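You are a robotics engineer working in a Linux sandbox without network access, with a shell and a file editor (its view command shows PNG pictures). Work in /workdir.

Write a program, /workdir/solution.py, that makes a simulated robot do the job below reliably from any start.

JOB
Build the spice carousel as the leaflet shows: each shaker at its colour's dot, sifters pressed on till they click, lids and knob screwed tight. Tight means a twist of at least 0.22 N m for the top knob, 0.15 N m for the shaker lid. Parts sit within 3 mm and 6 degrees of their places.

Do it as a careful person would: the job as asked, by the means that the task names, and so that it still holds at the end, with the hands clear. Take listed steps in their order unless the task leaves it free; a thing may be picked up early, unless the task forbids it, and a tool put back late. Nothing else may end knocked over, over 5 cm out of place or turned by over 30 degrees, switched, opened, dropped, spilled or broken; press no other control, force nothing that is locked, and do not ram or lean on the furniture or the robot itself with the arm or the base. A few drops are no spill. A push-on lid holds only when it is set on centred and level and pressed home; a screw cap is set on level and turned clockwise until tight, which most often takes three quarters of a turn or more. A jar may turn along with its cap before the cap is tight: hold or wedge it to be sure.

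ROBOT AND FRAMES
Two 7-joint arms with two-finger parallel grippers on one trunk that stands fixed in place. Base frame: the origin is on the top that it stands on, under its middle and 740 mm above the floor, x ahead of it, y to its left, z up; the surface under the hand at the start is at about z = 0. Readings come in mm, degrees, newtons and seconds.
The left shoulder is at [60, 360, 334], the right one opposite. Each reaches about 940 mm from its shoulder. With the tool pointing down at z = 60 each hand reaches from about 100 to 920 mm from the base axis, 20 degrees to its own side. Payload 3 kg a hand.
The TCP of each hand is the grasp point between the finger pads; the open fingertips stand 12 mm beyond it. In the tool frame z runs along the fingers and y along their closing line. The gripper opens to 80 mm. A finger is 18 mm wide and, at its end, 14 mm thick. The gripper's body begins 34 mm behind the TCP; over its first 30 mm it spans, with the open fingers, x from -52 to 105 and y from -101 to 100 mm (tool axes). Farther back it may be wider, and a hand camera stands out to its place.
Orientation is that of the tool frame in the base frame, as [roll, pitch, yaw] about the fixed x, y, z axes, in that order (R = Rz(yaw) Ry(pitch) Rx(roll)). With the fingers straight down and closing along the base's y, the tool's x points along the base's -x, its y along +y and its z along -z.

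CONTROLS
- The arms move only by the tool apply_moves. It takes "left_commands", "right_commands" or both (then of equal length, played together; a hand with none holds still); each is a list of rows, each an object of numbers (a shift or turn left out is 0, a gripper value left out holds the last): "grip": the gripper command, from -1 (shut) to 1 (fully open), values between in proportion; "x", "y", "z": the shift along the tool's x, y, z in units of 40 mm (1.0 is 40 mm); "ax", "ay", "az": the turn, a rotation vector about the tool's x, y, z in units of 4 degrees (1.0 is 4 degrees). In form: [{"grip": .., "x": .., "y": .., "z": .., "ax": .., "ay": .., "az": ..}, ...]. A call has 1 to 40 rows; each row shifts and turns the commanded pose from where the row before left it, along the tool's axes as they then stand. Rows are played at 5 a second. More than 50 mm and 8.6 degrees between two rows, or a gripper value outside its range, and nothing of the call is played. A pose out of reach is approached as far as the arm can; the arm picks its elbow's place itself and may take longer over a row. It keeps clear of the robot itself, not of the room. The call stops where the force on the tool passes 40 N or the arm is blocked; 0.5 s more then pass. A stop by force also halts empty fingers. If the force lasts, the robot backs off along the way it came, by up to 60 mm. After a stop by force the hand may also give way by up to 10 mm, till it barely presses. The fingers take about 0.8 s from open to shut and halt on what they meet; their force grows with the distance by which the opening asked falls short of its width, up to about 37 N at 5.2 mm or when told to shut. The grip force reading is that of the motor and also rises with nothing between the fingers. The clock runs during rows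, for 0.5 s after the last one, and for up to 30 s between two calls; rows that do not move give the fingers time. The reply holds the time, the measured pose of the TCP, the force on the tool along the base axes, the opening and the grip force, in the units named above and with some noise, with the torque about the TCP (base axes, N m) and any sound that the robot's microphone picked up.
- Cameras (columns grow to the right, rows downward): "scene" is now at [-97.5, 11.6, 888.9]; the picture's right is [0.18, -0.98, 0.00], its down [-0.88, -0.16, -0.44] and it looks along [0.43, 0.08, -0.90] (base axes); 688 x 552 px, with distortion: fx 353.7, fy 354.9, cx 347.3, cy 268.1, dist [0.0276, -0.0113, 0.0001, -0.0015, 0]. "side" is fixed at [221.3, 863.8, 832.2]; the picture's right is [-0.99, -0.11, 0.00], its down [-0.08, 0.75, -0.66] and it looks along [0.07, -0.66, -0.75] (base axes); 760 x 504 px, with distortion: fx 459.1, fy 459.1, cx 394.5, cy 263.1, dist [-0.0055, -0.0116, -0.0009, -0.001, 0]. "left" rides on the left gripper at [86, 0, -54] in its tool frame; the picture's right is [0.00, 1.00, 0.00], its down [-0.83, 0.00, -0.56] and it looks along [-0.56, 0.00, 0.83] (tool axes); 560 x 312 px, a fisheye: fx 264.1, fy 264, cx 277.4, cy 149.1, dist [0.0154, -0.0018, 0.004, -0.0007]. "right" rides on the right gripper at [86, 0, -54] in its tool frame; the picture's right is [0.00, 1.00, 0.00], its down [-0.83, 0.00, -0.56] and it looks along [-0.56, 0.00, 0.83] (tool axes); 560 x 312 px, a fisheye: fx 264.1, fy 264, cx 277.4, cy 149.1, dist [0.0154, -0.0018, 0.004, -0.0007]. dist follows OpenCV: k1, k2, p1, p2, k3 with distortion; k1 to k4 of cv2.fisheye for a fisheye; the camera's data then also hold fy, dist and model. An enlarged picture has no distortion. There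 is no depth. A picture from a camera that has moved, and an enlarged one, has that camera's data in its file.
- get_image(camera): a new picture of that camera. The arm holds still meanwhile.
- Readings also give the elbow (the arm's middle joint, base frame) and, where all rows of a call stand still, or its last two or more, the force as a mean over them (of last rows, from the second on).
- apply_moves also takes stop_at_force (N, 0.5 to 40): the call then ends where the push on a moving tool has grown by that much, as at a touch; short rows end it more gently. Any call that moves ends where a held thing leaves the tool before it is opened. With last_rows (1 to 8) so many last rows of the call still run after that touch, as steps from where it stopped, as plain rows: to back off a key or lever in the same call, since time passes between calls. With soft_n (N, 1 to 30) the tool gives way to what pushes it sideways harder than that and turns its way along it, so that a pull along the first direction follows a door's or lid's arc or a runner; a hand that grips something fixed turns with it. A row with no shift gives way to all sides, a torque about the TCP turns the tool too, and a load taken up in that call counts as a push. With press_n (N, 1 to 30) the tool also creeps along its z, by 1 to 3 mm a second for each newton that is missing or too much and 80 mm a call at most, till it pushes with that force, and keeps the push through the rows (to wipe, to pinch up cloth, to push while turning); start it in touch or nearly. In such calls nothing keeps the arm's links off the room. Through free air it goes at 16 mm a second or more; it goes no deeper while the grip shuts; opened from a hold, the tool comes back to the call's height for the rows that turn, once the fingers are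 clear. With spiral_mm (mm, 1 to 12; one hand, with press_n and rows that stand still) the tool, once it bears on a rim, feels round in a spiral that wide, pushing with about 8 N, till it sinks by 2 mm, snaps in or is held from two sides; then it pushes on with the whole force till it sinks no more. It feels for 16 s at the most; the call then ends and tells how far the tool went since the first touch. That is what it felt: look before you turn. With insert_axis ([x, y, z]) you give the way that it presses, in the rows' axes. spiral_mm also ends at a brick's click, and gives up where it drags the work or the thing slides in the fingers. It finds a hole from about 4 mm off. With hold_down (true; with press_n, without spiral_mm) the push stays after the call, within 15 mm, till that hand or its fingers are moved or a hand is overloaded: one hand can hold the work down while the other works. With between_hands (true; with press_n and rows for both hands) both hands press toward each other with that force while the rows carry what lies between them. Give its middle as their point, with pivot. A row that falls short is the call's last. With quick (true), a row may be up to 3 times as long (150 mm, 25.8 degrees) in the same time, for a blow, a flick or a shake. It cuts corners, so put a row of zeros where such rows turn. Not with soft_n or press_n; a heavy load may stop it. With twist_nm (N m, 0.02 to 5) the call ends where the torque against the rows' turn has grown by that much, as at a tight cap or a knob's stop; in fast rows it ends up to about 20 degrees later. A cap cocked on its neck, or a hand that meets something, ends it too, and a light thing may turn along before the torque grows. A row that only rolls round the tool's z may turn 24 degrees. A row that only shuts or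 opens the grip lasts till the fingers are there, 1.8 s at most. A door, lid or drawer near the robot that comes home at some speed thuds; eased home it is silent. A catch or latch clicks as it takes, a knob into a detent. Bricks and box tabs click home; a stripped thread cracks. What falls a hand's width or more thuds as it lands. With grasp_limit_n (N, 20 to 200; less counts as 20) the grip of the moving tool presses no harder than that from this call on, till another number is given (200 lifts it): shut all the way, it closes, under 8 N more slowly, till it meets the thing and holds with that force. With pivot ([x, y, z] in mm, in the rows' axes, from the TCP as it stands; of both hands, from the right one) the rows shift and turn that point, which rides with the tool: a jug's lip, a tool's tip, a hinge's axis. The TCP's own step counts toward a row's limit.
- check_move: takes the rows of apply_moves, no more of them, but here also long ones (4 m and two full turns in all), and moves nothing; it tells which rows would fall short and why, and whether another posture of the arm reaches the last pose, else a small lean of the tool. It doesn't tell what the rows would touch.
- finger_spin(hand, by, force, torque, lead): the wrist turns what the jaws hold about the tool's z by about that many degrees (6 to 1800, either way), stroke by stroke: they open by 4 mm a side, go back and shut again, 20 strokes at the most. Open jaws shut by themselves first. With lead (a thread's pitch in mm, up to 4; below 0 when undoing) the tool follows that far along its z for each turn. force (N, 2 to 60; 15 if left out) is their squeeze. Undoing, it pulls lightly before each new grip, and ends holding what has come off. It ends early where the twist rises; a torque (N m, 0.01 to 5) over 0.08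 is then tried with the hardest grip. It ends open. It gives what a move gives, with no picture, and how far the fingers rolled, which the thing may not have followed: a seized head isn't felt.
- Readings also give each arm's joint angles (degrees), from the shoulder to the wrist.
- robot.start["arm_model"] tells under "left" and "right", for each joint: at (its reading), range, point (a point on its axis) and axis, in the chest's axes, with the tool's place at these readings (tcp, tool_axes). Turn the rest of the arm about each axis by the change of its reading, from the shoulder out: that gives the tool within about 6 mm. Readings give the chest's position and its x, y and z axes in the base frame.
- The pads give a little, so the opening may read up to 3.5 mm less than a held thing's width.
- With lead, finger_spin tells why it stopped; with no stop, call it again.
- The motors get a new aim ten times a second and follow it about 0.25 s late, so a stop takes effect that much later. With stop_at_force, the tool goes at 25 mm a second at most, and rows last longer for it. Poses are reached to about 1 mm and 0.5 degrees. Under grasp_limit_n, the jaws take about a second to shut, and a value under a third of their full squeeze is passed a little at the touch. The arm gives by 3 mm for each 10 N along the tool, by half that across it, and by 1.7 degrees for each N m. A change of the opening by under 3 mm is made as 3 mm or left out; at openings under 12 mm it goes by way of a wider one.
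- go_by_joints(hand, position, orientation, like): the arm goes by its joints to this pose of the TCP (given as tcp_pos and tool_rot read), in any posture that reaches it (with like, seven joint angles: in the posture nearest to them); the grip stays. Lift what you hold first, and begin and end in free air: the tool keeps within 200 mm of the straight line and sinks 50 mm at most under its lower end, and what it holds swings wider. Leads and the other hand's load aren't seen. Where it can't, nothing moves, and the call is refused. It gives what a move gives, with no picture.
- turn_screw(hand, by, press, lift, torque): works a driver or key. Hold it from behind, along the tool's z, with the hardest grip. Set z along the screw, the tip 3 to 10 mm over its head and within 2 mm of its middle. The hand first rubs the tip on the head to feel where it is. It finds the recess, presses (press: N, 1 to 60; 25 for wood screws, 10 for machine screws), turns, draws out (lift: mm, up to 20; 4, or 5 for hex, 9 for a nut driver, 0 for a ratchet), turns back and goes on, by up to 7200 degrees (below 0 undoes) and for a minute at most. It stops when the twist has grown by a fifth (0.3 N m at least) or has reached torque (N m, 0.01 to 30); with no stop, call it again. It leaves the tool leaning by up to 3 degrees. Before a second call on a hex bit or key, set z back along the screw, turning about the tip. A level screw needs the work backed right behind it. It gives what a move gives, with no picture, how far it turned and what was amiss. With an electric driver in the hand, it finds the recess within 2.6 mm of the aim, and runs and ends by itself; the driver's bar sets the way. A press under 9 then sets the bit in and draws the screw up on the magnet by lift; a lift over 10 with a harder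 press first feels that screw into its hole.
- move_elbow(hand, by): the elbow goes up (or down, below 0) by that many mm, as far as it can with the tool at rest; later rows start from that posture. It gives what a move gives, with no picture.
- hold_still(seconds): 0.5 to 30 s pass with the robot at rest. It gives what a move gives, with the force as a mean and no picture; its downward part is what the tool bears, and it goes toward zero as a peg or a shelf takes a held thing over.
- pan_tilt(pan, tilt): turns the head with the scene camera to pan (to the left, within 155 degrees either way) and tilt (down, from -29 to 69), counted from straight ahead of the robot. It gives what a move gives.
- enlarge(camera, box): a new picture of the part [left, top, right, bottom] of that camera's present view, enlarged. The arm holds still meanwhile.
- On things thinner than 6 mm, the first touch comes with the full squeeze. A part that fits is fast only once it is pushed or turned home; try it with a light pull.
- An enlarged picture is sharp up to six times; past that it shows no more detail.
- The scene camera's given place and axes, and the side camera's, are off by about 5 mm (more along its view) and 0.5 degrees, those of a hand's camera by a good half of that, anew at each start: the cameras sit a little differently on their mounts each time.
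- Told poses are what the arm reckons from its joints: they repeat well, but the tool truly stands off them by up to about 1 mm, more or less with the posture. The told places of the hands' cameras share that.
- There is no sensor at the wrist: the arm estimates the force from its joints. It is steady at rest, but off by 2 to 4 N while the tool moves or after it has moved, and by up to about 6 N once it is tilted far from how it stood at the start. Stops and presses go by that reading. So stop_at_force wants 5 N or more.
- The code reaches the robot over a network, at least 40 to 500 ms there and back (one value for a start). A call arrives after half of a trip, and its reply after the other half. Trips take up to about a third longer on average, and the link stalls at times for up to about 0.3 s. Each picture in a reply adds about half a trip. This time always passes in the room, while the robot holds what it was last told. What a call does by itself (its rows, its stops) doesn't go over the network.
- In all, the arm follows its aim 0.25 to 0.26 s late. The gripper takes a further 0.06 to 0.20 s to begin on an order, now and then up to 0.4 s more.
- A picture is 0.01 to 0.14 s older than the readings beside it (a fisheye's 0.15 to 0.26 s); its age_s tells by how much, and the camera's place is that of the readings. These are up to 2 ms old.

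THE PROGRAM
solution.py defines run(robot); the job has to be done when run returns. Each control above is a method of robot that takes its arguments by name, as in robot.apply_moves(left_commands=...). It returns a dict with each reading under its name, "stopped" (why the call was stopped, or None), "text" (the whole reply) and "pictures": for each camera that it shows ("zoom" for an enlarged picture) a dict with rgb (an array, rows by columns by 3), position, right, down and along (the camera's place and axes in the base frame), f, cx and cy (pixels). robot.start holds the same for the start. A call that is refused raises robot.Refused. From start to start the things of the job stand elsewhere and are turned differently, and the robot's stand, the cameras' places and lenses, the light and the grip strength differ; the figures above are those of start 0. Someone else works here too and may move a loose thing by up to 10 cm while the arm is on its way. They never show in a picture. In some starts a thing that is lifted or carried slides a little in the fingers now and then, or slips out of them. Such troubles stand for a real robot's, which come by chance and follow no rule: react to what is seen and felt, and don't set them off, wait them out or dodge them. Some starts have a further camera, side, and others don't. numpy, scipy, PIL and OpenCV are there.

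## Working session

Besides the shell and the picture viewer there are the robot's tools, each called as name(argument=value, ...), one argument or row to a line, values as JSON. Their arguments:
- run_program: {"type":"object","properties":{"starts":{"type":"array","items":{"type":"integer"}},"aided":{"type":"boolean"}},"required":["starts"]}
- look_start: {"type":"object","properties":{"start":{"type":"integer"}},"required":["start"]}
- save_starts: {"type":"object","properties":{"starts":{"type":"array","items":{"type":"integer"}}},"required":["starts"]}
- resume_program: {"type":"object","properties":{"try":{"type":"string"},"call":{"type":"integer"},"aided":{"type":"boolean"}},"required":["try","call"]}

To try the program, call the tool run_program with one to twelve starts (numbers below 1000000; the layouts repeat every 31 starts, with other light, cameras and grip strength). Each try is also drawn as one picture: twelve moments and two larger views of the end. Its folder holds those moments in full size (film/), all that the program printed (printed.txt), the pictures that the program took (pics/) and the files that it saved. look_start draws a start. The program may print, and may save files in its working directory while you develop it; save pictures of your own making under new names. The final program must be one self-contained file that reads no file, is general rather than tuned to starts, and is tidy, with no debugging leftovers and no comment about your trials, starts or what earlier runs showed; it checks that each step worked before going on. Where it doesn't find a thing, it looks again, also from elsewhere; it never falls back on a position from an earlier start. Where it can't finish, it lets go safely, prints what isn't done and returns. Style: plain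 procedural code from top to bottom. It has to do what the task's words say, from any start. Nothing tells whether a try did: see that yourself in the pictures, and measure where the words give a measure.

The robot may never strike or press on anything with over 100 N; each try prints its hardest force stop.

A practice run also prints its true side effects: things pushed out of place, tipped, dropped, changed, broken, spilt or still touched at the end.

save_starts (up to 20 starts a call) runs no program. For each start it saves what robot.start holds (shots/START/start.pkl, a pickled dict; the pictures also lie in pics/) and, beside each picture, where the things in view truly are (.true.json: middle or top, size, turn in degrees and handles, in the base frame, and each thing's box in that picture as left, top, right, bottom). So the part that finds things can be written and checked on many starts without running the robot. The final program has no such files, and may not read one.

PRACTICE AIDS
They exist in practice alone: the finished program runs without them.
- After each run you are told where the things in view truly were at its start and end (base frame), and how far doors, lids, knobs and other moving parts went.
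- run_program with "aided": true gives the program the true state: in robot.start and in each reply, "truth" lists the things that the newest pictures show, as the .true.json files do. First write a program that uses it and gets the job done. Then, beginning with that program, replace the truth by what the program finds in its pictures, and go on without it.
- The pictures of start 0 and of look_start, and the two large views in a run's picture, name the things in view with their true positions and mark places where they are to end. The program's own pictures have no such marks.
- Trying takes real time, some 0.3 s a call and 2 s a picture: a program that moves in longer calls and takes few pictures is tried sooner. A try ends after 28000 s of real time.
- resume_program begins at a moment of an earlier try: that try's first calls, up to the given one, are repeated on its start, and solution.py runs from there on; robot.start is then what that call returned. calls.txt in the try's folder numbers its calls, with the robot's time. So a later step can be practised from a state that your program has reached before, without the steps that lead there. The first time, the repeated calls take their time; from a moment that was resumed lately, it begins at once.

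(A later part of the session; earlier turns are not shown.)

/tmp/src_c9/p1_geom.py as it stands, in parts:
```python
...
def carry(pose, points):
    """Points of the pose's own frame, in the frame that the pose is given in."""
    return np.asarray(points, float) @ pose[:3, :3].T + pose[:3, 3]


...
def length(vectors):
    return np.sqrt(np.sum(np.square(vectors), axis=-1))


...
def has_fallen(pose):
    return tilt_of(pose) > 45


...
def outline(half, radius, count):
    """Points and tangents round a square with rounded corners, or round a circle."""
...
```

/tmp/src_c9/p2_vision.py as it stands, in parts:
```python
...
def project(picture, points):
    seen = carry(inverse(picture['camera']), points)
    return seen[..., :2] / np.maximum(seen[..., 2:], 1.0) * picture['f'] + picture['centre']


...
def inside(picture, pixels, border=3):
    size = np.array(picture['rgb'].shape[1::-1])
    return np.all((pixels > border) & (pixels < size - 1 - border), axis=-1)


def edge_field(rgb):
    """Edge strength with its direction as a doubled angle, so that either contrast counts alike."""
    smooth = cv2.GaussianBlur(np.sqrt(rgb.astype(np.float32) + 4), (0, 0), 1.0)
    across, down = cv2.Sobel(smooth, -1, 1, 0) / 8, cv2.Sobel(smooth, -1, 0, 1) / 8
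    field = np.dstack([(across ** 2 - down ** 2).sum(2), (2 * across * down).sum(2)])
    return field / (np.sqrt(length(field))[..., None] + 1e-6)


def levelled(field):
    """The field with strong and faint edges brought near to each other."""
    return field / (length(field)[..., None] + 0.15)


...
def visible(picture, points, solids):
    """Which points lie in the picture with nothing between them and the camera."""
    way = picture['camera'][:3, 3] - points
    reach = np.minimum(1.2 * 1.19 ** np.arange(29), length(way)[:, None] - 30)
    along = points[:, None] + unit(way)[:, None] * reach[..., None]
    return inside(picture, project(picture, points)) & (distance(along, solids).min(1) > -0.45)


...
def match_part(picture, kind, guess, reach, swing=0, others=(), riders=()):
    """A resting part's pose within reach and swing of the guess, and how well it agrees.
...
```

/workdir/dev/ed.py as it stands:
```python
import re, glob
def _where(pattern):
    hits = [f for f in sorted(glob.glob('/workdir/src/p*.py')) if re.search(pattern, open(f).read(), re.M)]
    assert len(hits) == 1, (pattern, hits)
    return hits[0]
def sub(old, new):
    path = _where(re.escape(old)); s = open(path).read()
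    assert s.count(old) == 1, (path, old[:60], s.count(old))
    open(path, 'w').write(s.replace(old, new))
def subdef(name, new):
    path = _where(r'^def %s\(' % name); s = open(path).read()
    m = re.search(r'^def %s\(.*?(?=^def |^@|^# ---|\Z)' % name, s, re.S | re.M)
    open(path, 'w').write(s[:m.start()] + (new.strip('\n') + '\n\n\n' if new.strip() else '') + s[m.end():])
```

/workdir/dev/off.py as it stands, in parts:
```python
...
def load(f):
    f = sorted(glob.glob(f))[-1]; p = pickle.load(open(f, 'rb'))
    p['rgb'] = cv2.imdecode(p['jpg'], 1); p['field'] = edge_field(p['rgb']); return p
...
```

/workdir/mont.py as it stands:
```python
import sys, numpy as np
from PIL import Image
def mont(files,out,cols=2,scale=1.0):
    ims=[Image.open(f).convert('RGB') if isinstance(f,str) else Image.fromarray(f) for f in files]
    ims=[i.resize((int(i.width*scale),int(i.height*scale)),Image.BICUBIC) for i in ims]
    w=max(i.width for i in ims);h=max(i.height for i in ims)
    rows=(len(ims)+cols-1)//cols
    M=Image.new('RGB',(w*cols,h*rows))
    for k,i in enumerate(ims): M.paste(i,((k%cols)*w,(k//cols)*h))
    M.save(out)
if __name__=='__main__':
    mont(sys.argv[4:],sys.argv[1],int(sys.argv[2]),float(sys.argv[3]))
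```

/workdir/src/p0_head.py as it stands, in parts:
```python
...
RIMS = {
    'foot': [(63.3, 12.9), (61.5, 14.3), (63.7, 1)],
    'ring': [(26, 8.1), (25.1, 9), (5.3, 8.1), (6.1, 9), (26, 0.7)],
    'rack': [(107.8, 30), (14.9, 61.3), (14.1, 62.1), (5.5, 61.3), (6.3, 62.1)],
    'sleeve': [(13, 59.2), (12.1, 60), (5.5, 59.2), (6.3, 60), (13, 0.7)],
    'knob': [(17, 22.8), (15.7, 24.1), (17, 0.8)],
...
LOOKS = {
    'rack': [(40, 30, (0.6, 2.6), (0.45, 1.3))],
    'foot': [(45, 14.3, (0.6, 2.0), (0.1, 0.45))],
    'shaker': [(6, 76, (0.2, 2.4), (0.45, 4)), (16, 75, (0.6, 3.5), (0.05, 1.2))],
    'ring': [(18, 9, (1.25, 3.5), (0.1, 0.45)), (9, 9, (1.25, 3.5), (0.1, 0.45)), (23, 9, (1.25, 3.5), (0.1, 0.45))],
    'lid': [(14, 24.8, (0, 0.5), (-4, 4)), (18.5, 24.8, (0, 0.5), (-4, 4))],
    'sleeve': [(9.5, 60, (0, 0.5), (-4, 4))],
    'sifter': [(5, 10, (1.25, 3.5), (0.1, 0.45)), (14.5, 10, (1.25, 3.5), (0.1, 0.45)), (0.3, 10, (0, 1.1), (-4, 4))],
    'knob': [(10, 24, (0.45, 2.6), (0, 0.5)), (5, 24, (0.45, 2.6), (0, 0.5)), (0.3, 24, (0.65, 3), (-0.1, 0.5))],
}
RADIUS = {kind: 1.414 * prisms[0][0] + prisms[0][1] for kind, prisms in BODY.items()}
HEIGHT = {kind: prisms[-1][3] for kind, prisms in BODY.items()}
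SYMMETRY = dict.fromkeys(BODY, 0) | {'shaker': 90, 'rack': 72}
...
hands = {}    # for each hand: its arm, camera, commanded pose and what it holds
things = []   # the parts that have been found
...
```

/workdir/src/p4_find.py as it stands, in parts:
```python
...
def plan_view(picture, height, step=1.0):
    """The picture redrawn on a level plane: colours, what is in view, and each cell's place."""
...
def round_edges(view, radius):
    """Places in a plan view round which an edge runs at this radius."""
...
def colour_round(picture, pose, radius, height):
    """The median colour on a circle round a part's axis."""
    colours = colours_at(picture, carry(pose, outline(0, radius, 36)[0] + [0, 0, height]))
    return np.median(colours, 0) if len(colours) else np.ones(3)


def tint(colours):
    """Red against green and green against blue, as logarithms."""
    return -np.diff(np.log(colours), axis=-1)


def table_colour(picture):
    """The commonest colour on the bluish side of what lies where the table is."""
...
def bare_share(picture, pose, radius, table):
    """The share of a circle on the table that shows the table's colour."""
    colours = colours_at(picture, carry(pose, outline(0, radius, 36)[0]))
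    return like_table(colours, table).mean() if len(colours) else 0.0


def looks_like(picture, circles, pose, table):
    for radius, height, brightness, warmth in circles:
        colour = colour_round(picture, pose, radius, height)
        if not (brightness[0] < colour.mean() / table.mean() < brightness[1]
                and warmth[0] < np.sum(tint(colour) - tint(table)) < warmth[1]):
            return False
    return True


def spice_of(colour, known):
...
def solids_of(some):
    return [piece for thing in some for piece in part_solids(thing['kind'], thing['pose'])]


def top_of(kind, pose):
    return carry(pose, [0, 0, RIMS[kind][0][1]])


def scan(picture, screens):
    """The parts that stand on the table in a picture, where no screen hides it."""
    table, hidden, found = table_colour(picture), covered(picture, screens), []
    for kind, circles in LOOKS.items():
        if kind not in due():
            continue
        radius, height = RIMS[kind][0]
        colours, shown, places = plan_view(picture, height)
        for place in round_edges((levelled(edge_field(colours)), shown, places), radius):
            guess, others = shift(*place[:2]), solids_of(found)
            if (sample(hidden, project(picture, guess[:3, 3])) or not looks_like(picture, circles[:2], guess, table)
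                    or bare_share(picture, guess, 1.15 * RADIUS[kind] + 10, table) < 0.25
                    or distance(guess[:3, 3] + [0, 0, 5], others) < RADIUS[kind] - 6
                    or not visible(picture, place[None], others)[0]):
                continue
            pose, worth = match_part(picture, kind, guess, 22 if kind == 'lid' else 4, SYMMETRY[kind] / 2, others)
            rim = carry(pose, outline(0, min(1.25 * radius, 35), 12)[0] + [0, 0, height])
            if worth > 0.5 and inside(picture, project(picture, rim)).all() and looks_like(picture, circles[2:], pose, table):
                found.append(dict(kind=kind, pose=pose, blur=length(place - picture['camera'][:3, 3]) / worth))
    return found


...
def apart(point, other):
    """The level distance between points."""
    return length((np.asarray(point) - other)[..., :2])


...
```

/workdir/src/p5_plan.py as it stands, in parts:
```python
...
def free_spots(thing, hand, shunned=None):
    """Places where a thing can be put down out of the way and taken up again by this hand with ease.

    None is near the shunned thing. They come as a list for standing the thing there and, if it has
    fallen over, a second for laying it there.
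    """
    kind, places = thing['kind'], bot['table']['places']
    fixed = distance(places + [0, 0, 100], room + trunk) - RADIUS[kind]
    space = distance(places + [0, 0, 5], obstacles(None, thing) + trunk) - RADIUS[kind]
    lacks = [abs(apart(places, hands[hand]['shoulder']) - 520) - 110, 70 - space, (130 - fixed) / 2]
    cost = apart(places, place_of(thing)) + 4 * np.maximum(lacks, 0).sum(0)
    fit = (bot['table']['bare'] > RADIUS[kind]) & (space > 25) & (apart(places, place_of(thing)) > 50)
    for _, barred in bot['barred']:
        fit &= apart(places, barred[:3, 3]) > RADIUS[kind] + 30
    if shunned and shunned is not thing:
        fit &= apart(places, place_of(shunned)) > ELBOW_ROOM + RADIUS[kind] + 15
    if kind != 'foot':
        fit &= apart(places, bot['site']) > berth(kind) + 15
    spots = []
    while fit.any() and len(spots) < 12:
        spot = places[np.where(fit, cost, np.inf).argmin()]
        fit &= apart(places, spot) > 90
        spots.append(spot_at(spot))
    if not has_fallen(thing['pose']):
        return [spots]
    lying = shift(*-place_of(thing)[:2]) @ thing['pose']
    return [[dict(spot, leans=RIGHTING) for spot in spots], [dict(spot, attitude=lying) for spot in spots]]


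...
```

View /workdir/v/a.png

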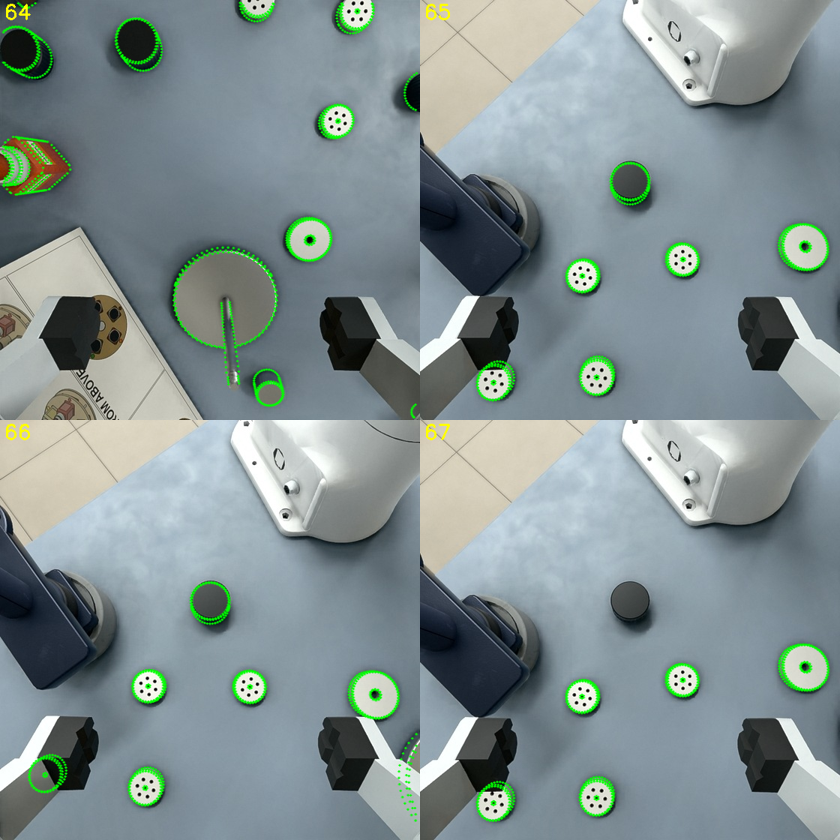

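```bash
cd /workdir && cat dev/off.py | head -60 && cat dev/scantest.py && cat /tmp/st.sh
```

```text
# offline helpers: loads the src parts as one namespace
import glob, pickle, sys, time, json
import numpy as np
np.set_printoptions(precision=2, suppress=True, linewidth=170)
for _f in sorted(glob.glob('/workdir/src/p*.py')):
    exec(compile(open(_f).read(), _f, 'exec'))
sys.path.insert(0, '/workdir')
from mont import mont
def oldpic(f, d=np.zeros(6), gap=80):
    p = pickle.load(open(f, 'rb')) if isinstance(f, str) else f
    R = np.c_[p['right'], p['down'], p['along']]; u, _, vt = np.linalg.svd(R)
    C = np.eye(4); C[:3, :3] = u @ vt; C[:3, 3] = p['position']
    C = C @ shift(*d[:3]) @ turn(*d[3:])
    hand = []
    if 'tcp' in p:
        T = np.eye(4); T[:3, 3], T[:3, :3] = p['tcp']; hand = hand_solids(T, gap)
    return dict(rgb=p['rgb'], camera=C, f=p['f'], centre=np.array([p['cx'], p['cy']]), field=edge_field(p['rgb']), hand=hand)
def overlay(pic, items, scale=1.0):
    im = cv2.resize(pic['rgb'], None, fx=scale, fy=scale, interpolation=cv2.INTER_CUBIC)
    for kind, pose in items:
        pts = edges_in_view(pic, kind, pose)[0]
        for u in (project(pic, carry(pose, pts)) + 0.5) * scale - 0.5:
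            cv2.circle(im, (int(u[0] * 16), int(u[1] * 16)), 14, (0, 255, 0), -1, cv2.LINE_AA, 4)
    return im
def startpic(s, cam='scene'):
    p = pickle.load(open('/workdir/shots/%d/start.pkl' % s, 'rb'))['pictures'].get(cam)
    if p is None: return None
    K = np.array([[p['f'], 0, p['cx']], [0, p['fy'], p['cy']], [0, 0, 1]]); K2 = K.copy(); K2[1, 1] = p['f']
    rgb = cv2.undistort(p['rgb'], K, np.array(p['dist']), None, K2)
    return picture_from(dict(p, rgb=rgb), told_camera(p), [])
def topview(pic, z=0, x=(-50, 900), y=(-750, 900), res=2.5):
    X, Y = np.meshgrid(np.arange(x[1], x[0], -res), np.arange(y[1], y[0], -res), indexing='ij')
    return sample(pic['rgb'], project(pic, np.dstack([X, Y, 0 * X + z])))
def truth_of(s):
    seen = {}
    for f in glob.glob(f'/workdir/shots/{s}/pics/*.true.json'):
        for t in json.load(open(f))['things']: seen[(t['name'], tuple(t['centre']))] = t
    short = {'carousel foot': 'foot', 'glide ring': 'ring', 'jar rack': 'rack', 'handle sleeve': 'sleeve', 'top knob': 'knob', 'shaker lid': 'lid', 'sifter': 'sifter'}
    return [(short.get(n, 'shaker'), n.split()[0], np.array(c[:2]), t['yaw']) for (n, c), t in seen.items()]
def survey_of(s):
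    d = pickle.load(open(sorted(glob.glob('/workdir/runs/*_start%d/survey.pkl' % s))[-1], 'rb'))
    for p in d['pics']: p['field'] = edge_field(p['rgb'])
    return d
def load(f):
    f = sorted(glob.glob(f))[-1]; p = pickle.load(open(f, 'rb'))
    p['rgb'] = cv2.imdecode(p['jpg'], 1); p['field'] = edge_field(p['rgb']); return p
def show(run, numbers, cols=3, scale=0.75, plain=False):
    ims = []
    for n in numbers:
        p = load('/workdir/runs/%s/e%03d_*.pkl' % (run, n)); im = p['rgb'].copy()
        for kind, pose in ([] if plain else p['items']):
            pts = edges_in_view(p, kind, pose)[0][::2]
            for u in project(p, carry(pose, pts)): cv2.circle(im, (int(u[0] * 16), int(u[1] * 16)), 16, (0, 255, 0), -1, cv2.LINE_AA, 4)
        cv2.putText(im, str(n), (5, 25), 0, 0.9, (255, 255, 0), 2); ims.append(im)
    mont(ims, '/workdir/v/a.png', cols, scale)
# runs scan on the saved wide pictures and compares each find with the consensus of its run
exec(open('/workdir/dev/off.py').read())
import collections
runs=sys.argv[1:]
tp=collections.Counter(); fp=[]
for run in runs:
    finds=[]
    for f in sorted(glob.glob(f'/workdir/runs/{run}/e*_wide.pkl'))[:70]:
        p=load(f)
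        if 'room' not in p: continue
        things[:]=[dict(kind=k,pose=q,fitted=True) for k,q in p['fitted']]
        for new in scan(p,p['room'][:6]+p['room'][7:]+p['hand']+solids_of(things)): finds.append((f,'tool' in p,new))
    for f,byhand,new in finds:
        xy=new['pose'][:2,3]
        near=np.array([o['pose'][:2,3] for _,h,o in finds if o['kind']==new['kind'] and h==byhand and apart(o['pose'][:2,3],xy)<30])
        d=apart(np.median(near,0),xy)
        if (d<(6 if byhand else 20)) and (len(near)>1 or not byhand): tp[new['kind']]+=1
        else: fp.append((run,f,new,d))
print(dict(tp),len(fp))
ims=[]
for run,f,new,d in fp:
    p=load(f); im=p['rgb'].copy(); kind=new['kind']
    for u in project(p,carry(new['pose'],edges_in_view(p,kind,new['pose'])[0][::3])): cv2.circle(im,(int(u[0]*16),int(u[1]*16)),12,(0,255,0),-1,cv2.LINE_AA,4)
    x,y=project(p,top_of(kind,new['pose'])).astype(int); h=70
    im=cv2.copyMakeBorder(im,300,300,300,300,cv2.BORDER_CONSTANT)[y+300-h:y+300+h,x+300-h:x+300+h].copy()
    cv2.putText(im,'%s %s %d'%(run[9:],f.split('/')[-1][1:4],d),(2,12),0,0.4,(255,255,0),1); cv2.putText(im,kind,(2,135),0,0.4,(255,255,0),1)
    ims.append(im)
pickle.dump(ims,open('/tmp/scan_%s.pkl'%runs[0],'wb'))
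cd /workdir; export OMP_NUM_THREADS=1
python3 dev/scantest.py 028_start1 028_start2 028_start4 028_start5 026_start0 &
python3 dev/scantest.py 028_start10 028_start13 028_start9 026_start3 &
wait
python3 - <<'F'
import pickle,sys
sys.path.insert(0,'/workdir')
from mont import mont
ims=pickle.load(open('/tmp/scan_028_start1.pkl','rb'))+pickle.load(open('/tmp/scan_028_start10.pkl','rb'))
print(len(ims)); mont(ims[:108],'/workdir/v/a.png',12,1.0)
F
```

```bash
cd /workdir && cat dev/debug.py
```

```text
# ================================================================ development logging
import pickle, os, time, traceback
np.set_printoptions(precision=1, suppress=True, linewidth=200)
DBG = dict(n=0, depth=0)
def log(*a):
    with open('log.txt', 'a') as f: print('%6.1f c%d' % (bot.get('time_s', 0), DBG.get('calls', 0)), ' ' * DBG['depth'], *a, file=f)
def ps(pose): return '(%.1f %.1f %.1f y%.1f t%.1f)' % (*pose[:3, 3], bearing(pose[:3, 0]), tilt_of(pose))
def hs(pose): return '(%.1f %.1f %.1f h%.1f l%.1f)' % (*pose[:3, 3], heading_of(pose), lean_of(pose))
def keep(pic, name, items=(), **extra):
    DBG['n'] += 1
    d = {k: v for k, v in pic.items() if k not in ('field', 'rgb')}
    d.update(jpg=cv2.imencode('.jpg', pic['rgb'], [1, 93])[1], items=[(k, p.copy()) for k, p in items], **extra)
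    pickle.dump(d, open('e%03d_%s.pkl' % (DBG['n'], name), 'wb'))
    return 'e%03d' % DBG['n']
def traced(name, before=None, after=None):
    inner = globals()[name]
    def outer(*a, **k):
        if before: log(name, before(*a, **k)); DBG['depth'] += 1
        try: r = inner(*a, **k)
        except Exception as e:
            if not getattr(e, 'logged', 0): log('!!', name, repr(e)[:300]); e.logged = 1
            raise
        finally:
            if before: DBG['depth'] -= 1
        if after: log(name, '->', after(r, *a, **k))
        return r
    globals()[name] = outer
_call = call
def call(control, **k):
    r = _call(control, **k); DBG['calls'] = DBG.get('calls', 0) + 1
    std = ('time_s', 'left_', 'right_', 'chest', 'head', 'left joints', 'right joints', 'stopped in', 'stops so far')
    rest = [l[:200] for l in r['text'].splitlines() if not l.startswith(std)] if control != 'enlarge' else []
    if r['stopped'] or rest:
        h = k.get('hand') or ('left' if 'left_commands' in k else 'right')
        log('  .', (r['stopped'] or '').split(';')[0].replace('the force on the tool changed by as much as was asked', 'touch')[11:170], rest or '', hs(tool(h)), 'F', r[h + '_wrist_force'], 'M', r[h + '_moment'], 'gap', gap_of(h))
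    return r
def st(h): return '%s F%s M%s gap %s' % (hs(tool(h)), bot[h + '_wrist_force'], bot[h + '_moment'], gap_of(h))
traced('take_in', None, lambda r, p: keep(p, 'wide', [(t['kind'], t['pose']) for t in things], room=room + trunk, fitted=[(t['kind'], t['pose']) for t in fitted()]) + ' ' + ' '.join('%s(%.0f,%.0f)' % (t['kind'], *place_of(t)[:2]) for t in loose() if t['seen'] == bot['time_s'] and 'tool' in p) + ' | %d loose' % len(loose()))
traced('locate', None, lambda r, h, t, *a: '%s %s %s was %s w %.2f' % (keep(bot['picture'], t['kind'], [(t['kind'], r[0])], guess=t['pose'], others=[(o['kind'], o['pose']) for o in things if o is not t]), t['kind'], ps(r[0]), ps(t['pose']), r[1]))
traced('fit_in_hand', None, lambda r, p, kind, pose, reach: '%s %s reach %s shift %s turn %s w %.2f' % (keep(p, 'held' + kind, [(kind, r[0])], guess=pose), kind, reach, (r[0][:3, 3] - pose[:3, 3]) @ p['tool'][:3, :3], rotation_vector(r[0] @ inverse(pose)) @ p['tool'][:3, :3], r[1]))
traced('calibrate', lambda h: h, lambda r, h: np.array2string(hands[h]['mount'], precision=2))
traced('correct_head', None, lambda r, o, f: '%s %s leaflet %s table %s' % (keep(o, 'overview', room=list(room)), ps(bot['head_error']), ps(inverse(room[2][0])), [float(bot['table'][k]) for k in ('back', 'right', 'left')]))
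traced('choose_site', None, lambda r, f: '%s foot %s' % (r, place_of(f)))
traced('plan_carry', None, lambda r, t, s: '%s %s %s' % (t['kind'], place_of(t), r and (r[0], hs(r[1]), ps(seat_pose(r[2])))))
traced('next_part', lambda k: '=========== ' + k); traced('fit_screwed'); traced('fit_sifter'); traced('fit_stacked'); traced('grip_anew', None, lambda r, h, *a: st(h))
traced('take', lambda h, t, g: h + ' ' + t['kind'], lambda r, h, *a: st(h))
traced('bring', lambda h, s: h, lambda r, h, s: 'stroke %s over %.1f off %s %s J %s' % (r, height_over(h, s), ((tool(h) @ hands[h]['load']['grip'])[:2, 3] - seat_pose(s)[:2, 3]), st(h), joints_of(h).round()))
traced('tighten', None, lambda r, h, c, asked, angle, torque: '%s angle %s limit %.2f %s' % (r, angle, torque, st(h)))
traced('screw_down', None, lambda r, h, *a: '%s %s' % (r, st(h)))
traced('twist', None, lambda r, h, asked: '%.2f lag %.1f Fz %.1f %s' % (r, wrap(heading_of(tool(h)) - asked), push_of(h), hs(tool(h))))
traced('press_sifter', None, lambda r, h, l: '%s' % clicked())
traced('read_dots', None, lambda r, *a: r)
traced('spice_of', None, lambda r, c, k: '%s %s' % (r, c.round(2).tolist()))
traced('put_down', lambda h, s: '%s %s' % (h, seat_pose(s)[:2, 3]))
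traced('lower_onto', None, lambda r, h, s, *a: '%s over %.1f %s' % (r, height_over(h, s), st(h)))
traced('recover', lambda: '')
traced('scan_fallen', None, None); traced('set_aside', lambda t, *a: '%s %s' % (t['kind'], ps(t['pose'])))
_sf = scan_fallen
def scan_fallen(p, kinds, s):
    r = _sf(p, kinds, s)
    if kinds: log('scan_fallen', kinds, [(t['kind'], place_of(t).round(), round(bearing(t['pose'][:3, 2])), round(t['blur'])) for t in r])
    return r
_lose = lose_sight_of
def lose_sight_of(t): log('lose_sight_of', t['kind'], place_of(t)); _lose(t)
traced('find_carousel', lambda: ''); traced('search', None, None); traced('travel', None, None); traced('check_seated', None, None)
_persist = persist
def persist(step, *a):
    pickle.dump((things, hands, room, {k: v for k, v in bot.items() if k not in ('robot', 'pictures', 'picture')}, DBG, bot['robot'].start, trunk), open('state_c%04d.pkl' % DBG.get('calls', 0), 'wb'))
    return _persist(step, *a)
RESUME = None
def restore(robot):
    t, h, r, b, d, start, *rest = pickle.load(open(RESUME, 'rb'))
    trunk[:] = rest[0] if rest else r[3:11]
    r = r if rest else r[:3] + r[11:]
    now = {k: v for k, v in robot.start.items() if k != 'pictures'}
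    robot.start.update(start)
    things[:] = t; hands.update(h); room[:] = r; bot.update(b, robot=robot); bot.setdefault('last_seen', bot.get('last seen', np.zeros(3))); bot.update(now); DBG.update(d)
_set_up, _survey = set_up, survey
def set_up(robot): restore(robot) if RESUME else _set_up(robot)
def survey(): return RESUME or _survey()
_run = run
def run(robot):
    t0 = time.process_time()
    try: _run(robot)
    except Exception: log(traceback.format_exc()); raise
    log('END cpu %.0f' % (time.process_time() - t0), [(t['kind'], t.get('spice'), ps(t['pose'])) for t in fitted()])
_swing = swing_to
def swing_to(h, p, halvings=2):
    n = DBG.get('calls', 0); _swing(h, p, halvings)
    if halvings == 2 and (DBG.get('calls', 0) > n + 1 or abs(joints_of(h)[2]) > 15): log('swing_to odd', h, DBG.get('calls', 0) - n, hs(p), joints_of(h).round())
STEPS = 999
_persist2 = persist
def persist(step, *a):
    global STEPS
    if step is advance:
        STEPS -= 1
        if STEPS < 0: return False
    return _persist2(step, *a)
```

```bash
cd /workdir && cat > /tmp/lidcol.py <<'F'
exec(open('/workdir/dev/off.py').read())
import collections
# brightness of dark parts' tops (known places) against the table, in all wide hand pictures
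rows=[]
for f in sorted(glob.glob('/workdir/runs/03[0-4]_start*/e*_wide.pkl')):
    p=pickle.load(open(f,'rb'))
    if 'tool' not in p: continue
    its=[(k,q) for k,q in p['items'] if k in('lid','sleeve') and q[2,3]<5 and not has_fallen(q)]
    if not its: continue
    p['rgb']=cv2.imdecode(p['jpg'],1)
    table=None
    for k,q in its:
        top=carry(q,[0,0,HEIGHT[k]])
        rim=carry(q,outline(0,RADIUS[k],12)[0]+[0,0,HEIGHT[k]])
        if not visible(p,rim,p['hand']+p['room']).all(): continue
        if table is None: table=table_colour(p)
        b=[colour_round(p,q,r,h).mean()/table.mean() for r,h,_,_ in LOOKS[k]]
        rows.append((max(b),k,f[14:],q[:2,3].round()))
rows.sort(key=lambda r:-r[0])
print(len(rows)); 
b=np.array([r[0] for r in rows]); print(np.histogram(b,np.arange(0,1.3,.05))[0])
for r in [r for r in rows if 0.42<r[0]<0.8][:50]: print('%.2f'%r[0],*r[1:])
F
OMP_NUM_THREADS=1 python3 /tmp/lidcol.py
```

```text
1045
[  0   3  34 253 327 130  53  29  36  31  11  36  46  11   9   4   3   3   8   1   5   1   1   1   0]
0.78 lid 034_start7/e052_wide.pkl [225.  96.]
0.77 lid 034_start2/e018_wide.pkl [252.  41.]
0.77 lid 034_start7/e111_wide.pkl [300. -20.]
0.76 lid 034_start7/e050_wide.pkl [225.  96.]
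0.73 lid 034_start7/e030_wide.pkl [246. 178.]
0.73 lid 034_start12/e040_wide.pkl [268. 113.]
0.73 lid 034_start2/e017_wide.pkl [252.  41.]
0.72 lid 031_start11/e114_wide.pkl [ 403. -341.]
0.71 sleeve 031_start9/e029_wide.pkl [187. 264.]
0.71 lid 034_start11/e119_wide.pkl [ 403. -341.]
0.71 lid 031_start7/e030_wide.pkl [246. 177.]
0.70 lid 031_start9/e104_wide.pkl [337.  28.]
0.70 lid 034_start11/e123_wide.pkl [ 403. -341.]
0.69 lid 034_start2/e009_wide.pkl [252.  41.]
0.69 lid 031_start3/e102_wide.pkl [ 355. -226.]
0.68 lid 031_start12/e040_wide.pkl [268. 113.]
0.68 lid 031_start11/e051_wide.pkl [316. -40.]
0.67 lid 034_start11/e095_wide.pkl [315. -40.]
0.66 lid 034_start11/e111_wide.pkl [ 361. -144.]
0.66 lid 034_start7/e053_wide.pkl [225.  96.]
0.66 lid 034_start12/e045_wide.pkl [267. 113.]
0.65 lid 031_start11/e106_wide.pkl [ 362. -145.]
0.65 lid 031_start3/e078_wide.pkl [317. -29.]
0.65 lid 034_start7/e064_wide.pkl [225.  96.]
0.65 lid 034_start7/e029_wide.pkl [225.  96.]
0.65 lid 034_start7/e034_wide.pkl [225.  96.]
0.65 lid 034_start7/e049_wide.pkl [225.  96.]
0.65 lid 034_start2/e026_wide.pkl [252.  41.]
0.64 lid 031_start11/e090_wide.pkl [315. -40.]
0.64 lid 034_start7/e063_wide.pkl [225.  96.]
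0.64 lid 031_start0/e112_wide.pkl [ 458. -170.]
0.64 lid 034_start7/e029_wide.pkl [246. 178.]
0.64 lid 034_start7/e058_wide.pkl [225.  96.]
0.63 lid 034_start12/e262_wide.pkl [ 79. 142.]
0.63 lid 034_start12/e248_wide.pkl [ 79. 142.]
0.63 lid 034_start12/e192_wide.pkl [ 79. 142.]
0.63 lid 030_start9/e113_wide.pkl [ 329. -123.]
0.63 lid 034_start12/e332_wide.pkl [ 79. 142.]
0.63 lid 031_start3/e086_wide.pkl [ 328. -108.]
0.63 lid 034_start12/e416_wide.pkl [ 79. 142.]
0.62 lid 034_start12/e066_wide.pkl [ 80. 140.]
0.62 lid 034_start12/e164_wide.pkl [ 79. 142.]
0.62 lid 031_start9/e112_wide.pkl [ 331. -122.]
0.62 lid 034_start7/e034_wide.pkl [246. 178.]
0.62 lid 034_start12/e402_wide.pkl [ 79. 142.]
0.62 lid 034_start9/e119_wide.pkl [ 330. -123.]
0.62 lid 034_start12/e346_wide.pkl [ 79. 142.]
0.62 lid 034_start12/e094_wide.pkl [ 79. 142.]
0.62 sleeve 031_start9/e028_wide.pkl [187. 264.]
0.62 lid 034_start12/e304_wide.pkl [ 79. 142.]
```

```bash
cd /workdir && cat >> /tmp/lidcol.py <<'F'
ims=[];seen=set()
for b,k,f,xy in rows:
    key=(f.split('/')[0][4:],tuple((xy/10).round()),round(b*10))
    if not 0.45<b<1.0 or key in seen: continue
    seen.add(key)
    p=pickle.load(open('/workdir/runs/'+f,'rb')); im=cv2.imdecode(p['jpg'],1)
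    x,y=project(p,np.r_[xy,HEIGHT[k]]).astype(int); h=50
    im=cv2.copyMakeBorder(im,300,300,300,300,cv2.BORDER_CONSTANT)[y+300-h:y+300+h,x+300-h:x+300+h].copy()
    cv2.putText(im,'%.2f %s'%(b,f.split('/')[0][9:]),(2,12),0,0.4,(255,255,0),1); ims.append(im)
print(len(ims)); mont(ims[:96],'/workdir/v/a.png',12,1.0)
F
OMP_NUM_THREADS=1 python3 /tmp/lidcol.py | tail -1
```

```text
62
```

View /workdir/v/a.png

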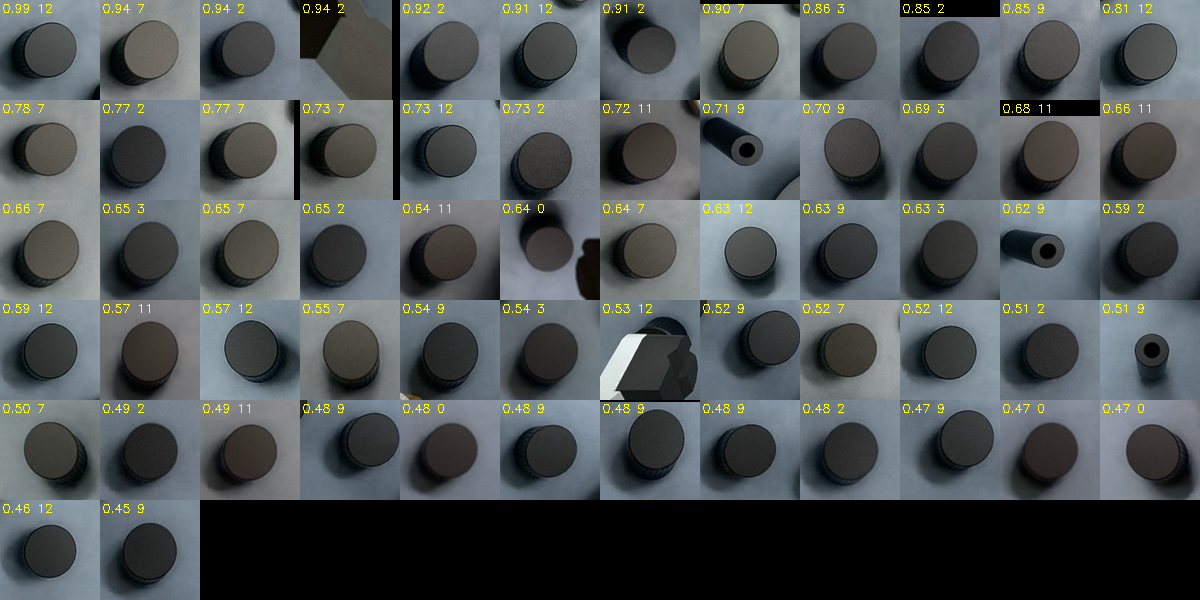

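```bash
cd /workdir && cp -r src /tmp/src_c10 && cat > /tmp/st.sh <<'F'
cd /workdir; export OMP_NUM_THREADS=1
python3 dev/scantest.py 034_start7 034_start2 034_start12 028_start4 028_start5 028_start1 &
python3 dev/scantest.py 034_start9 034_start11 034_start0 028_start10 028_start13 031_start3 &
wait
python3 - <<'G'
import pickle,sys
sys.path.insert(0,'/workdir')
from mont import mont
ims=pickle.load(open('/tmp/scan_034_start7.pkl','rb'))+pickle.load(open('/tmp/scan_034_start9.pkl','rb'))
print(len(ims)); mont(ims[:108],'/workdir/v/a.png',12,0.8)
G
F
sed -i "s/p\['room'\]\[:6\]+p\['room'\]\[7:\]+/p['room']+/" dev/scantest.py
time bash /tmp/st.sh
python3 - <<'F'
exec(open('/workdir/dev/ed.py').read())
sub("""    'lid': [(14, 24.8, (0, 0.5), (-4, 4)), (18.5, 24.8, (0, 0.5), (-4, 4))],
    'sleeve': [(9.5, 60, (0, 0.5), (-4, 4))],""","""    'lid': [(14, 24.8, (0, 1.3), (-4, 4)), (18.5, 24.8, (0, 1.3), (-4, 4))],
    'sleeve': [(9.5, 60, (0, 1.3), (-4, 4)), (2.5, 60, (0, 0.5), (-4, 4))],""")
F
time bash /tmp/st.sh
```

```text
{'lid': 456, 'sifter': 277, 'foot': 85, 'shaker': 207, 'ring': 91, 'sleeve': 61, 'rack': 17, 'knob': 85} 8
{'lid': 492, 'sifter': 405, 'foot': 106, 'ring': 95, 'rack': 12, 'shaker': 262, 'sleeve': 80, 'knob': 102} 17
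25
{'lid': 524, 'sifter': 275, 'foot': 85, 'shaker': 207, 'ring': 91, 'sleeve': 65, 'rack': 17, 'knob': 37} 22
{'lid': 578, 'sifter': 405, 'foot': 106, 'ring': 95, 'rack': 12, 'shaker': 262, 'sleeve': 81, 'knob': 76} 29
51
real	4m26.847s
user	7m56.727s
sys	0m8.614s

real	5m12.728s
user	9m22.758s
sys	0m9.574s
```

View /workdir/v/a.png

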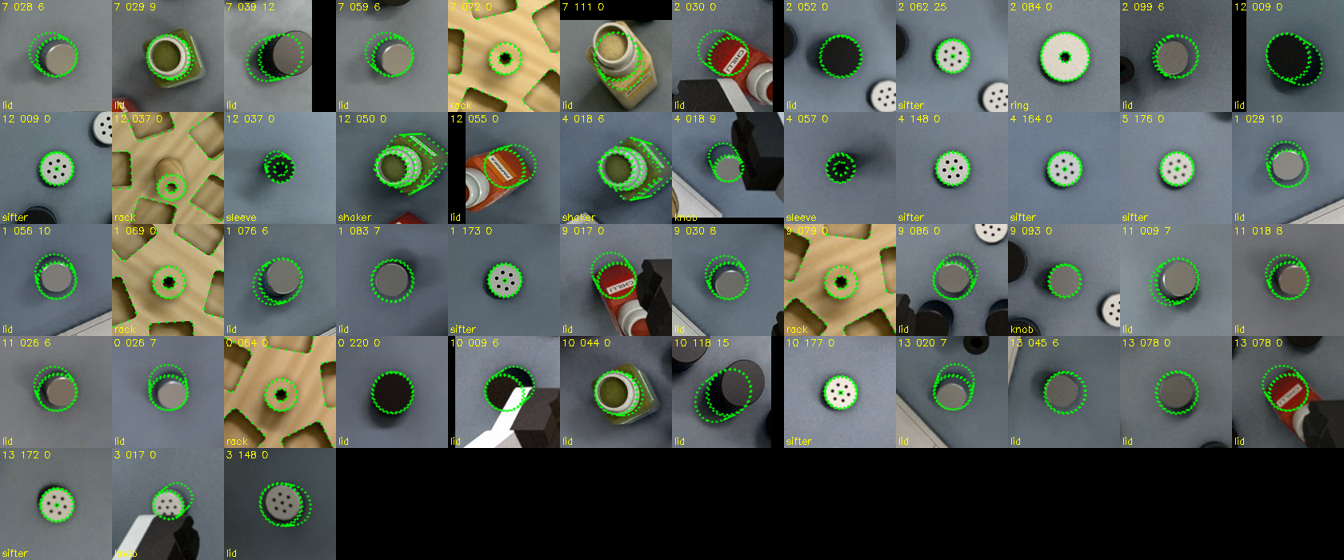

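```bash
cd /workdir && cat > /tmp/lidstat.py <<'F'
exec(open('/workdir/dev/off.py').read())
out=[]
for run in sys.argv[1:]:
    for f in sorted(glob.glob(f'/workdir/runs/{run}/e*_wide.pkl'))[:70]:
        p=load(f)
        if 'room' not in p: continue
        things[:]=[dict(kind=k,pose=q,fitted=True) for k,q in p['fitted']]
        table=table_colour(p)
        for new in scan(p,p['room']+p['hand']+solids_of(things)):
            k=new['kind']
            if k not in('lid','sleeve','knob'): continue
            top=top_of(k,new['pose']); worth=length(top-p['camera'][:3,3])/new['blur']
            cs=[colour_round(p,new['pose'],r,h) for r,h,_,_ in LOOKS[k]]
            known=sorted((apart(q[:3,3],top),kk) for kk,q in p['items'])
            out.append(dict(f=f,hand='tool' in p,kind=k,pose=new['pose'],worth=worth,b=[c.mean()/table.mean() for c in cs],w=[np.sum(tint(c)-tint(table)) for c in cs],known=known[0] if known else (999,'')))
pickle.dump(out,open('/tmp/lidstat_%s.pkl'%sys.argv[1],'wb'))
F
export OMP_NUM_THREADS=1
python3 /tmp/lidstat.py 034_start7 034_start2 034_start12 028_start4 028_start5 028_start1 &
python3 /tmp/lidstat.py 034_start9 034_start11 034_start0 028_start10 028_start13 031_start3 &
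wait
python3 - <<'F'
import pickle,numpy as np
np.set_printoptions(precision=2,suppress=True,linewidth=170)
o=pickle.load(open('/tmp/lidstat_034_start7.pkl','rb'))+pickle.load(open('/tmp/lidstat_034_start9.pkl','rb'))
pc=lambda v:np.percentile(v,[0,1,5,50,95,99,100]) if len(v) else None
for kind in('lid','sleeve'):
  for hand in(True,False):
    for glossy in(False,True):
        s=[x for x in o if x['kind']==kind and x['hand']==hand and (max(x['b'][:2 if kind=='lid' else 1])>0.5)==glossy]
        t=[x for x in s if x['known'][1]==kind and x['known'][0]<(5 if hand else 20)]; f=[x for x in s if not any(x is y for y in t)]
        print(kind,'hand' if hand else 'head','glossy' if glossy else 'dark',len(t),len(f))
        print('  true worth',pc([x['worth'] for x in t]),'warm',pc([x['w'][0] for x in t]))
        if f: print('  false worth',pc([x['worth'] for x in f]),'warm',pc([x['w'][0] for x in f]))
F
```

```text
lid hand dark 763 2
  true worth [0.52 0.63 0.72 0.8  0.87 0.88 0.89] warm [-0.59  0.04  0.1   0.39  0.67  0.79  1.09]
  false worth [0.51 0.51 0.51 0.52 0.52 0.52 0.52] warm [-0.12 -0.12 -0.12 -0.11 -0.1  -0.1  -0.1 ]
lid hand glossy 70 104
  true worth [0.67 0.73 0.77 0.81 0.84 0.85 0.86] warm [0.12 0.13 0.15 0.21 0.29 0.47 0.8 ]
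  false worth [0.5  0.5  0.51 0.6  0.8  0.83 0.84] warm [0.11 0.12 0.15 0.27 1.97 2.02 2.06]
lid head dark 186 0
  true worth [0.76 0.77 0.79 0.84 0.87 0.87 0.87] warm [0.1  0.11 0.13 0.48 0.77 0.9  1.06]
lid head glossy 0 7
  true worth None warm None
  false worth [0.5  0.5  0.51 0.51 0.58 0.58 0.58] warm [0.25 0.25 0.25 0.28 0.31 0.32 0.32]
sleeve hand dark 114 0
  true worth [0.71 0.72 0.76 0.82 0.88 0.89 0.89] warm [0.05 0.06 0.12 0.42 0.53 0.56 0.56]
sleeve hand glossy 3 4
  true worth [0.84 0.85 0.85 0.87 0.87 0.87 0.87] warm [0.15 0.15 0.15 0.18 0.2  0.2  0.2 ]
  false worth [0.81 0.81 0.82 0.85 0.88 0.88 0.88] warm [0.17 0.17 0.17 0.21 0.25 0.25 0.25]
sleeve head dark 27 0
  true worth [0.8  0.8  0.81 0.83 0.85 0.85 0.85] warm [0.07 0.09 0.14 0.47 0.57 0.66 0.69]
sleeve head glossy 0 0
  true worth None warm None
```

```bash
cd /workdir && python3 - <<'F'
import pickle,numpy as np
np.set_printoptions(precision=2,suppress=True,linewidth=170)
o=pickle.load(open('/tmp/lidstat_034_start7.pkl','rb'))+pickle.load(open('/tmp/lidstat_034_start9.pkl','rb'))
s=[x for x in o if x['kind']=='lid' and max(x['b'])>0.5 and not (x['known'][1]=='lid' and x['known'][0]<5)]
import collections
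d=collections.defaultdict(list)
for x in s: d[x['known'][1] if x['known'][0]<25 else 'none'].append((round(x['worth'],2),round(x['w'][0],1),int(x['known'][0])))
for k,v in d.items(): print(k,len(v),[(float(a),float(b),c) for a,b,c in sorted(v)[::-1][:26]])
F
```

```text
knob 74 [(0.69, 0.3, 4), (0.68, 0.3, 5), (0.68, 0.3, 4), (0.68, 0.3, 4), (0.68, 0.3, 4), (0.67, 0.3, 4), (0.67, 0.3, 4), (0.67, 0.3, 4), (0.67, 0.3, 4), (0.66, 0.3, 4), (0.66, 0.3, 4), (0.65, 0.3, 4), (0.64, 0.3, 4), (0.64, 0.2, 0), (0.63, 0.3, 4), (0.63, 0.3, 4), (0.63, 0.3, 3), (0.63, 0.3, 1), (0.62, 0.3, 4), (0.62, 0.3, 4), (0.62, 0.3, 4), (0.61, 0.3, 4), (0.61, 0.3, 4), (0.61, 0.3, 4), (0.61, 0.3, 4), (0.61, 0.2, 2)]
shaker 13 [(0.84, 0.9, 10), (0.59, 0.5, 16), (0.58, 2.0, 15), (0.54, 2.0, 14), (0.53, 1.8, 17), (0.52, 2.0, 14), (0.52, 2.0, 14), (0.52, 1.8, 19), (0.51, 2.1, 14), (0.51, 2.0, 14), (0.51, 2.0, 14), (0.51, 2.0, 13), (0.5, 1.9, 16)]
lid 13 [(0.83, 0.2, 16), (0.82, 0.3, 13), (0.81, 0.2, 13), (0.8, 0.2, 17), (0.8, 0.2, 13), (0.79, 0.2, 22), (0.79, 0.2, 8), (0.78, 0.2, 9), (0.76, 0.2, 9), (0.75, 0.2, 8), (0.75, 0.1, 20), (0.55, 0.2, 12), (0.53, 0.3, 15)]
none 9 [(0.78, 0.2, 106), (0.78, 0.1, 107), (0.78, 0.1, 106), (0.77, 0.1, 106), (0.77, 0.1, 106), (0.76, 0.2, 107), (0.76, 0.2, 107), (0.76, 0.2, 106), (0.72, 0.2, 107)]
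sifter 2 [(0.67, 0.3, 4), (0.58, 0.2, 7)]
```

```bash
cd /workdir && python3 - <<'F'
exec(open('/workdir/dev/ed.py').read())
sub("""    'lid': [(14, 24.8, (0, 1.3), (-4, 4)), (18.5, 24.8, (0, 1.3), (-4, 4))],
    'sleeve': [(9.5, 60, (0, 1.3), (-4, 4)), (2.5, 60, (0, 0.5), (-4, 4))],
""","")
sub("""(0.3, 24, (0.65, 3), (-0.1, 0.5))],
""","""(0.3, 24, (0.65, 3), (-0.1, 0.5))],
    'lid': [(14, 24.8, (0, 1.3), (0.05, 0.5)), (18.5, 24.8, (0, 1.3), (0.05, 0.5))],
    'sleeve': [(9.5, 60, (0, 1.3), (0.05, 0.5)), (2.5, 60, (0, 0.5), (-4, 4))],
""")
subdef('looks_like','''def looks_like(picture, circles, pose, table):
    """Whether the circles have their colours. What is black has no warmth to go by, unless it mirrors the light."""
    for radius, height, (darkest, brightest), (coldest, warmest) in circles:
        colour = colour_round(picture, pose, radius, height)
        brightness, warmth = colour.mean() / table.mean(), np.sum(tint(colour) - tint(table))
        if not (darkest < brightness < brightest and (coldest < warmth < warmest or darkest == 0 and brightness < 0.5)):
            return False
    return True
''')
sub("""            if worth > 0.5 and inside(picture, project(picture, rim)).all() and looks_like(picture, circles[2:], pose, table):
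""","""            if (worth > (0.69 if kind == 'lid' else 0.5) and inside(picture, project(picture, rim)).all()
                    and looks_like(picture, circles[2:], pose, table)):
""")
F
time bash /tmp/st.sh
```

```text
{'sifter': 277, 'lid': 472, 'foot': 85, 'shaker': 207, 'ring': 91, 'sleeve': 67, 'rack': 17, 'knob': 85} 8
{'sifter': 405, 'lid': 547, 'foot': 106, 'ring': 95, 'rack': 12, 'shaker': 262, 'knob': 100, 'sleeve': 81} 17
25
real	5m35.179s
user	9m52.213s
sys	0m10.641s
```

View /workdir/v/a.png

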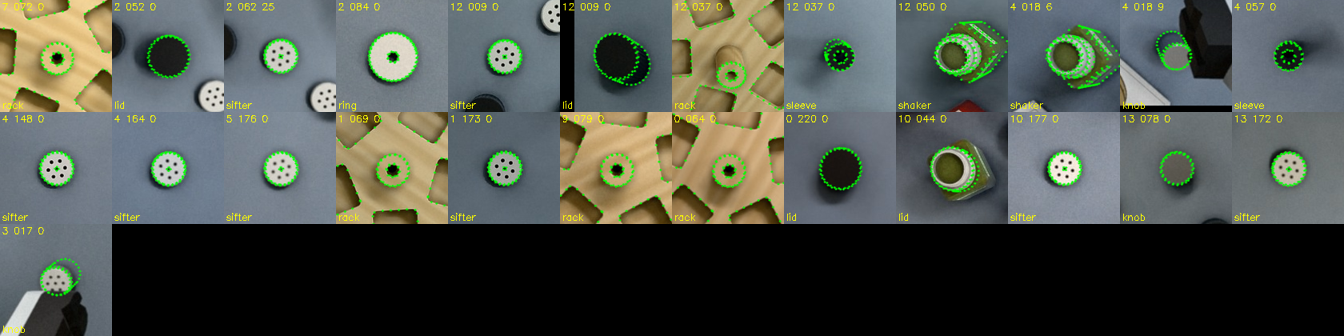

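```bash
cd /workdir && cat > /tmp/one.py <<'F'
exec(open('/workdir/dev/off.py').read())
p=load('/workdir/runs/028_start10/e044_wide.pkl'); table=table_colour(p)
things[:]=[dict(kind=k,pose=q,fitted=True) for k,q in p['fitted']]
for new in scan(p,p['room']+p['hand']+solids_of(things)):
    print(new['kind'],new['pose'][:3,3])
    if new['kind']=='lid':
        for r,h,_,_ in LOOKS['lid']:
            c=colour_round(p,new['pose'],r,h); print('   ',c.mean()/table.mean(),np.sum(tint(c)-tint(table)))
for k,q in p['items']:
    if k=='shaker' and inside(p,project(p,top_of(k,q))):
        print('known',q[:3,3],project(p,top_of(k,q)),[(round(float(c.mean()/table.mean()),2),round(float(np.sum(tint(c)-tint(table))),2)) for c in (colour_round(p,q,r,h) for r,h,_,_ in LOOKS[k])], bare_share(p,q,1.15*RADIUS[k]+10,table), match_part(p,k,q,4,45)[1])
        radius,height=RIMS[k][0]; colours,shown,places=plan_view(p,height)
        print('   round edges', apart(round_edges((levelled(edge_field(colours)),shown,places),radius),q[:3,3]).round())
F
python3 /tmp/one.py
```

```text
foot [286.94 257.31  -0.55]
shaker [401.46  96.14  -0.7 ]
shaker [428.4  -79.57  -0.53]
ring [276.45 113.22  -0.09]
sifter [192.87 114.75  -0.3 ]
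knob [485.02 363.38   0.54]
lid [451.27   9.46  -0.14]
    0.4616438356164383 0.8021774251067333
    1.1904109589041096 0.21834737905071577
lid [362.57  25.39   0.24]
    0.21095890410958903 0.4414909303649259
    0.2191780821917808 0.35447955337529624
lid [357.16 -44.76   0.24]
    0.20410958904109588 0.488010945999819
    0.20410958904109588 0.488010945999819
known [401.48  96.17  -0.67] [278.98 240.86] [(0.49, 1.72), (1.13, 0.23)] 1.0 0.8453668062382425
   round edges [  2. 176.  80. 167. 229. 125. 188.  69. 200.  99. 175.  90.]
known [428.4  -79.69  -0.64] [76.17 42.09] [(0.63, 2.02), (1.01, 0.27)] 0.5 0.7960744738786074
   round edges [178.   2. 105. 269. 397.  88. 360. 131. 333. 218. 210. 219.]
```

```bash
cd /workdir && python3 - <<'F'
exec(open('/workdir/dev/ed.py').read())
sub("(18.5, 24.8, (0, 1.3), (0.05, 0.5))]","(18.5, 24.8, (0, 1.1), (0.05, 0.5))]")
sub("""    lacks = [abs(apart(places, hands[hand]['shoulder']) - 520) - 110, 70 - space, (130 - fixed) / 2]
""","""    lacks = [abs(apart(places, hands[hand]['shoulder']) - 520) - 110, 70 - space, (130 - fixed) / 2, 190 - places[:, 0]]
""")
F
grep -n "  \. " runs/034_start2/log.txt | grep -v "touch\|heard" | cut -c1-260 | head -20; grep -n '!!' runs/034_start*/log.txt | cut -c1-200
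```

```text
88: 480.3 c214      . row 5 (right hand): the force on the tool passed its limit at 40 N (the readings are from after the stop)  (459.7 -380.6 21.2 h-50.1 l-0.0) F [-0.4, 0.2, 1.0] M [-0.03, 0.05, 0.23] gap 42.7
runs/034_start0/log.txt:559:1902.6 c1040   !! travel Setback('no clear way for the left hand')
runs/034_start11/log.txt:260: 947.3 c492   !! take Setback('the shaker is no longer where it was')
runs/034_start12/log.txt:18:  82.7 c46   !! calibrate Setback('the views of the sifter do not agree')
runs/034_start12/log.txt:99: 509.7 c245    !! travel Setback('the right arm finds no way')
runs/034_start2/log.txt:137: 780.7 c339   !! travel Setback('the right arm finds no way')
runs/034_start7/log.txt:54: 253.5 c124   !! set_aside Setback('the shaker has slipped out of the fingers')
runs/034_start7/log.txt:89: 421.6 c195    !! take Setback('the lid is no longer where it was')
runs/034_start9/log.txt:128: 661.0 c284   !! bring Setback('the rack does not sit in the fingers as it should')
```

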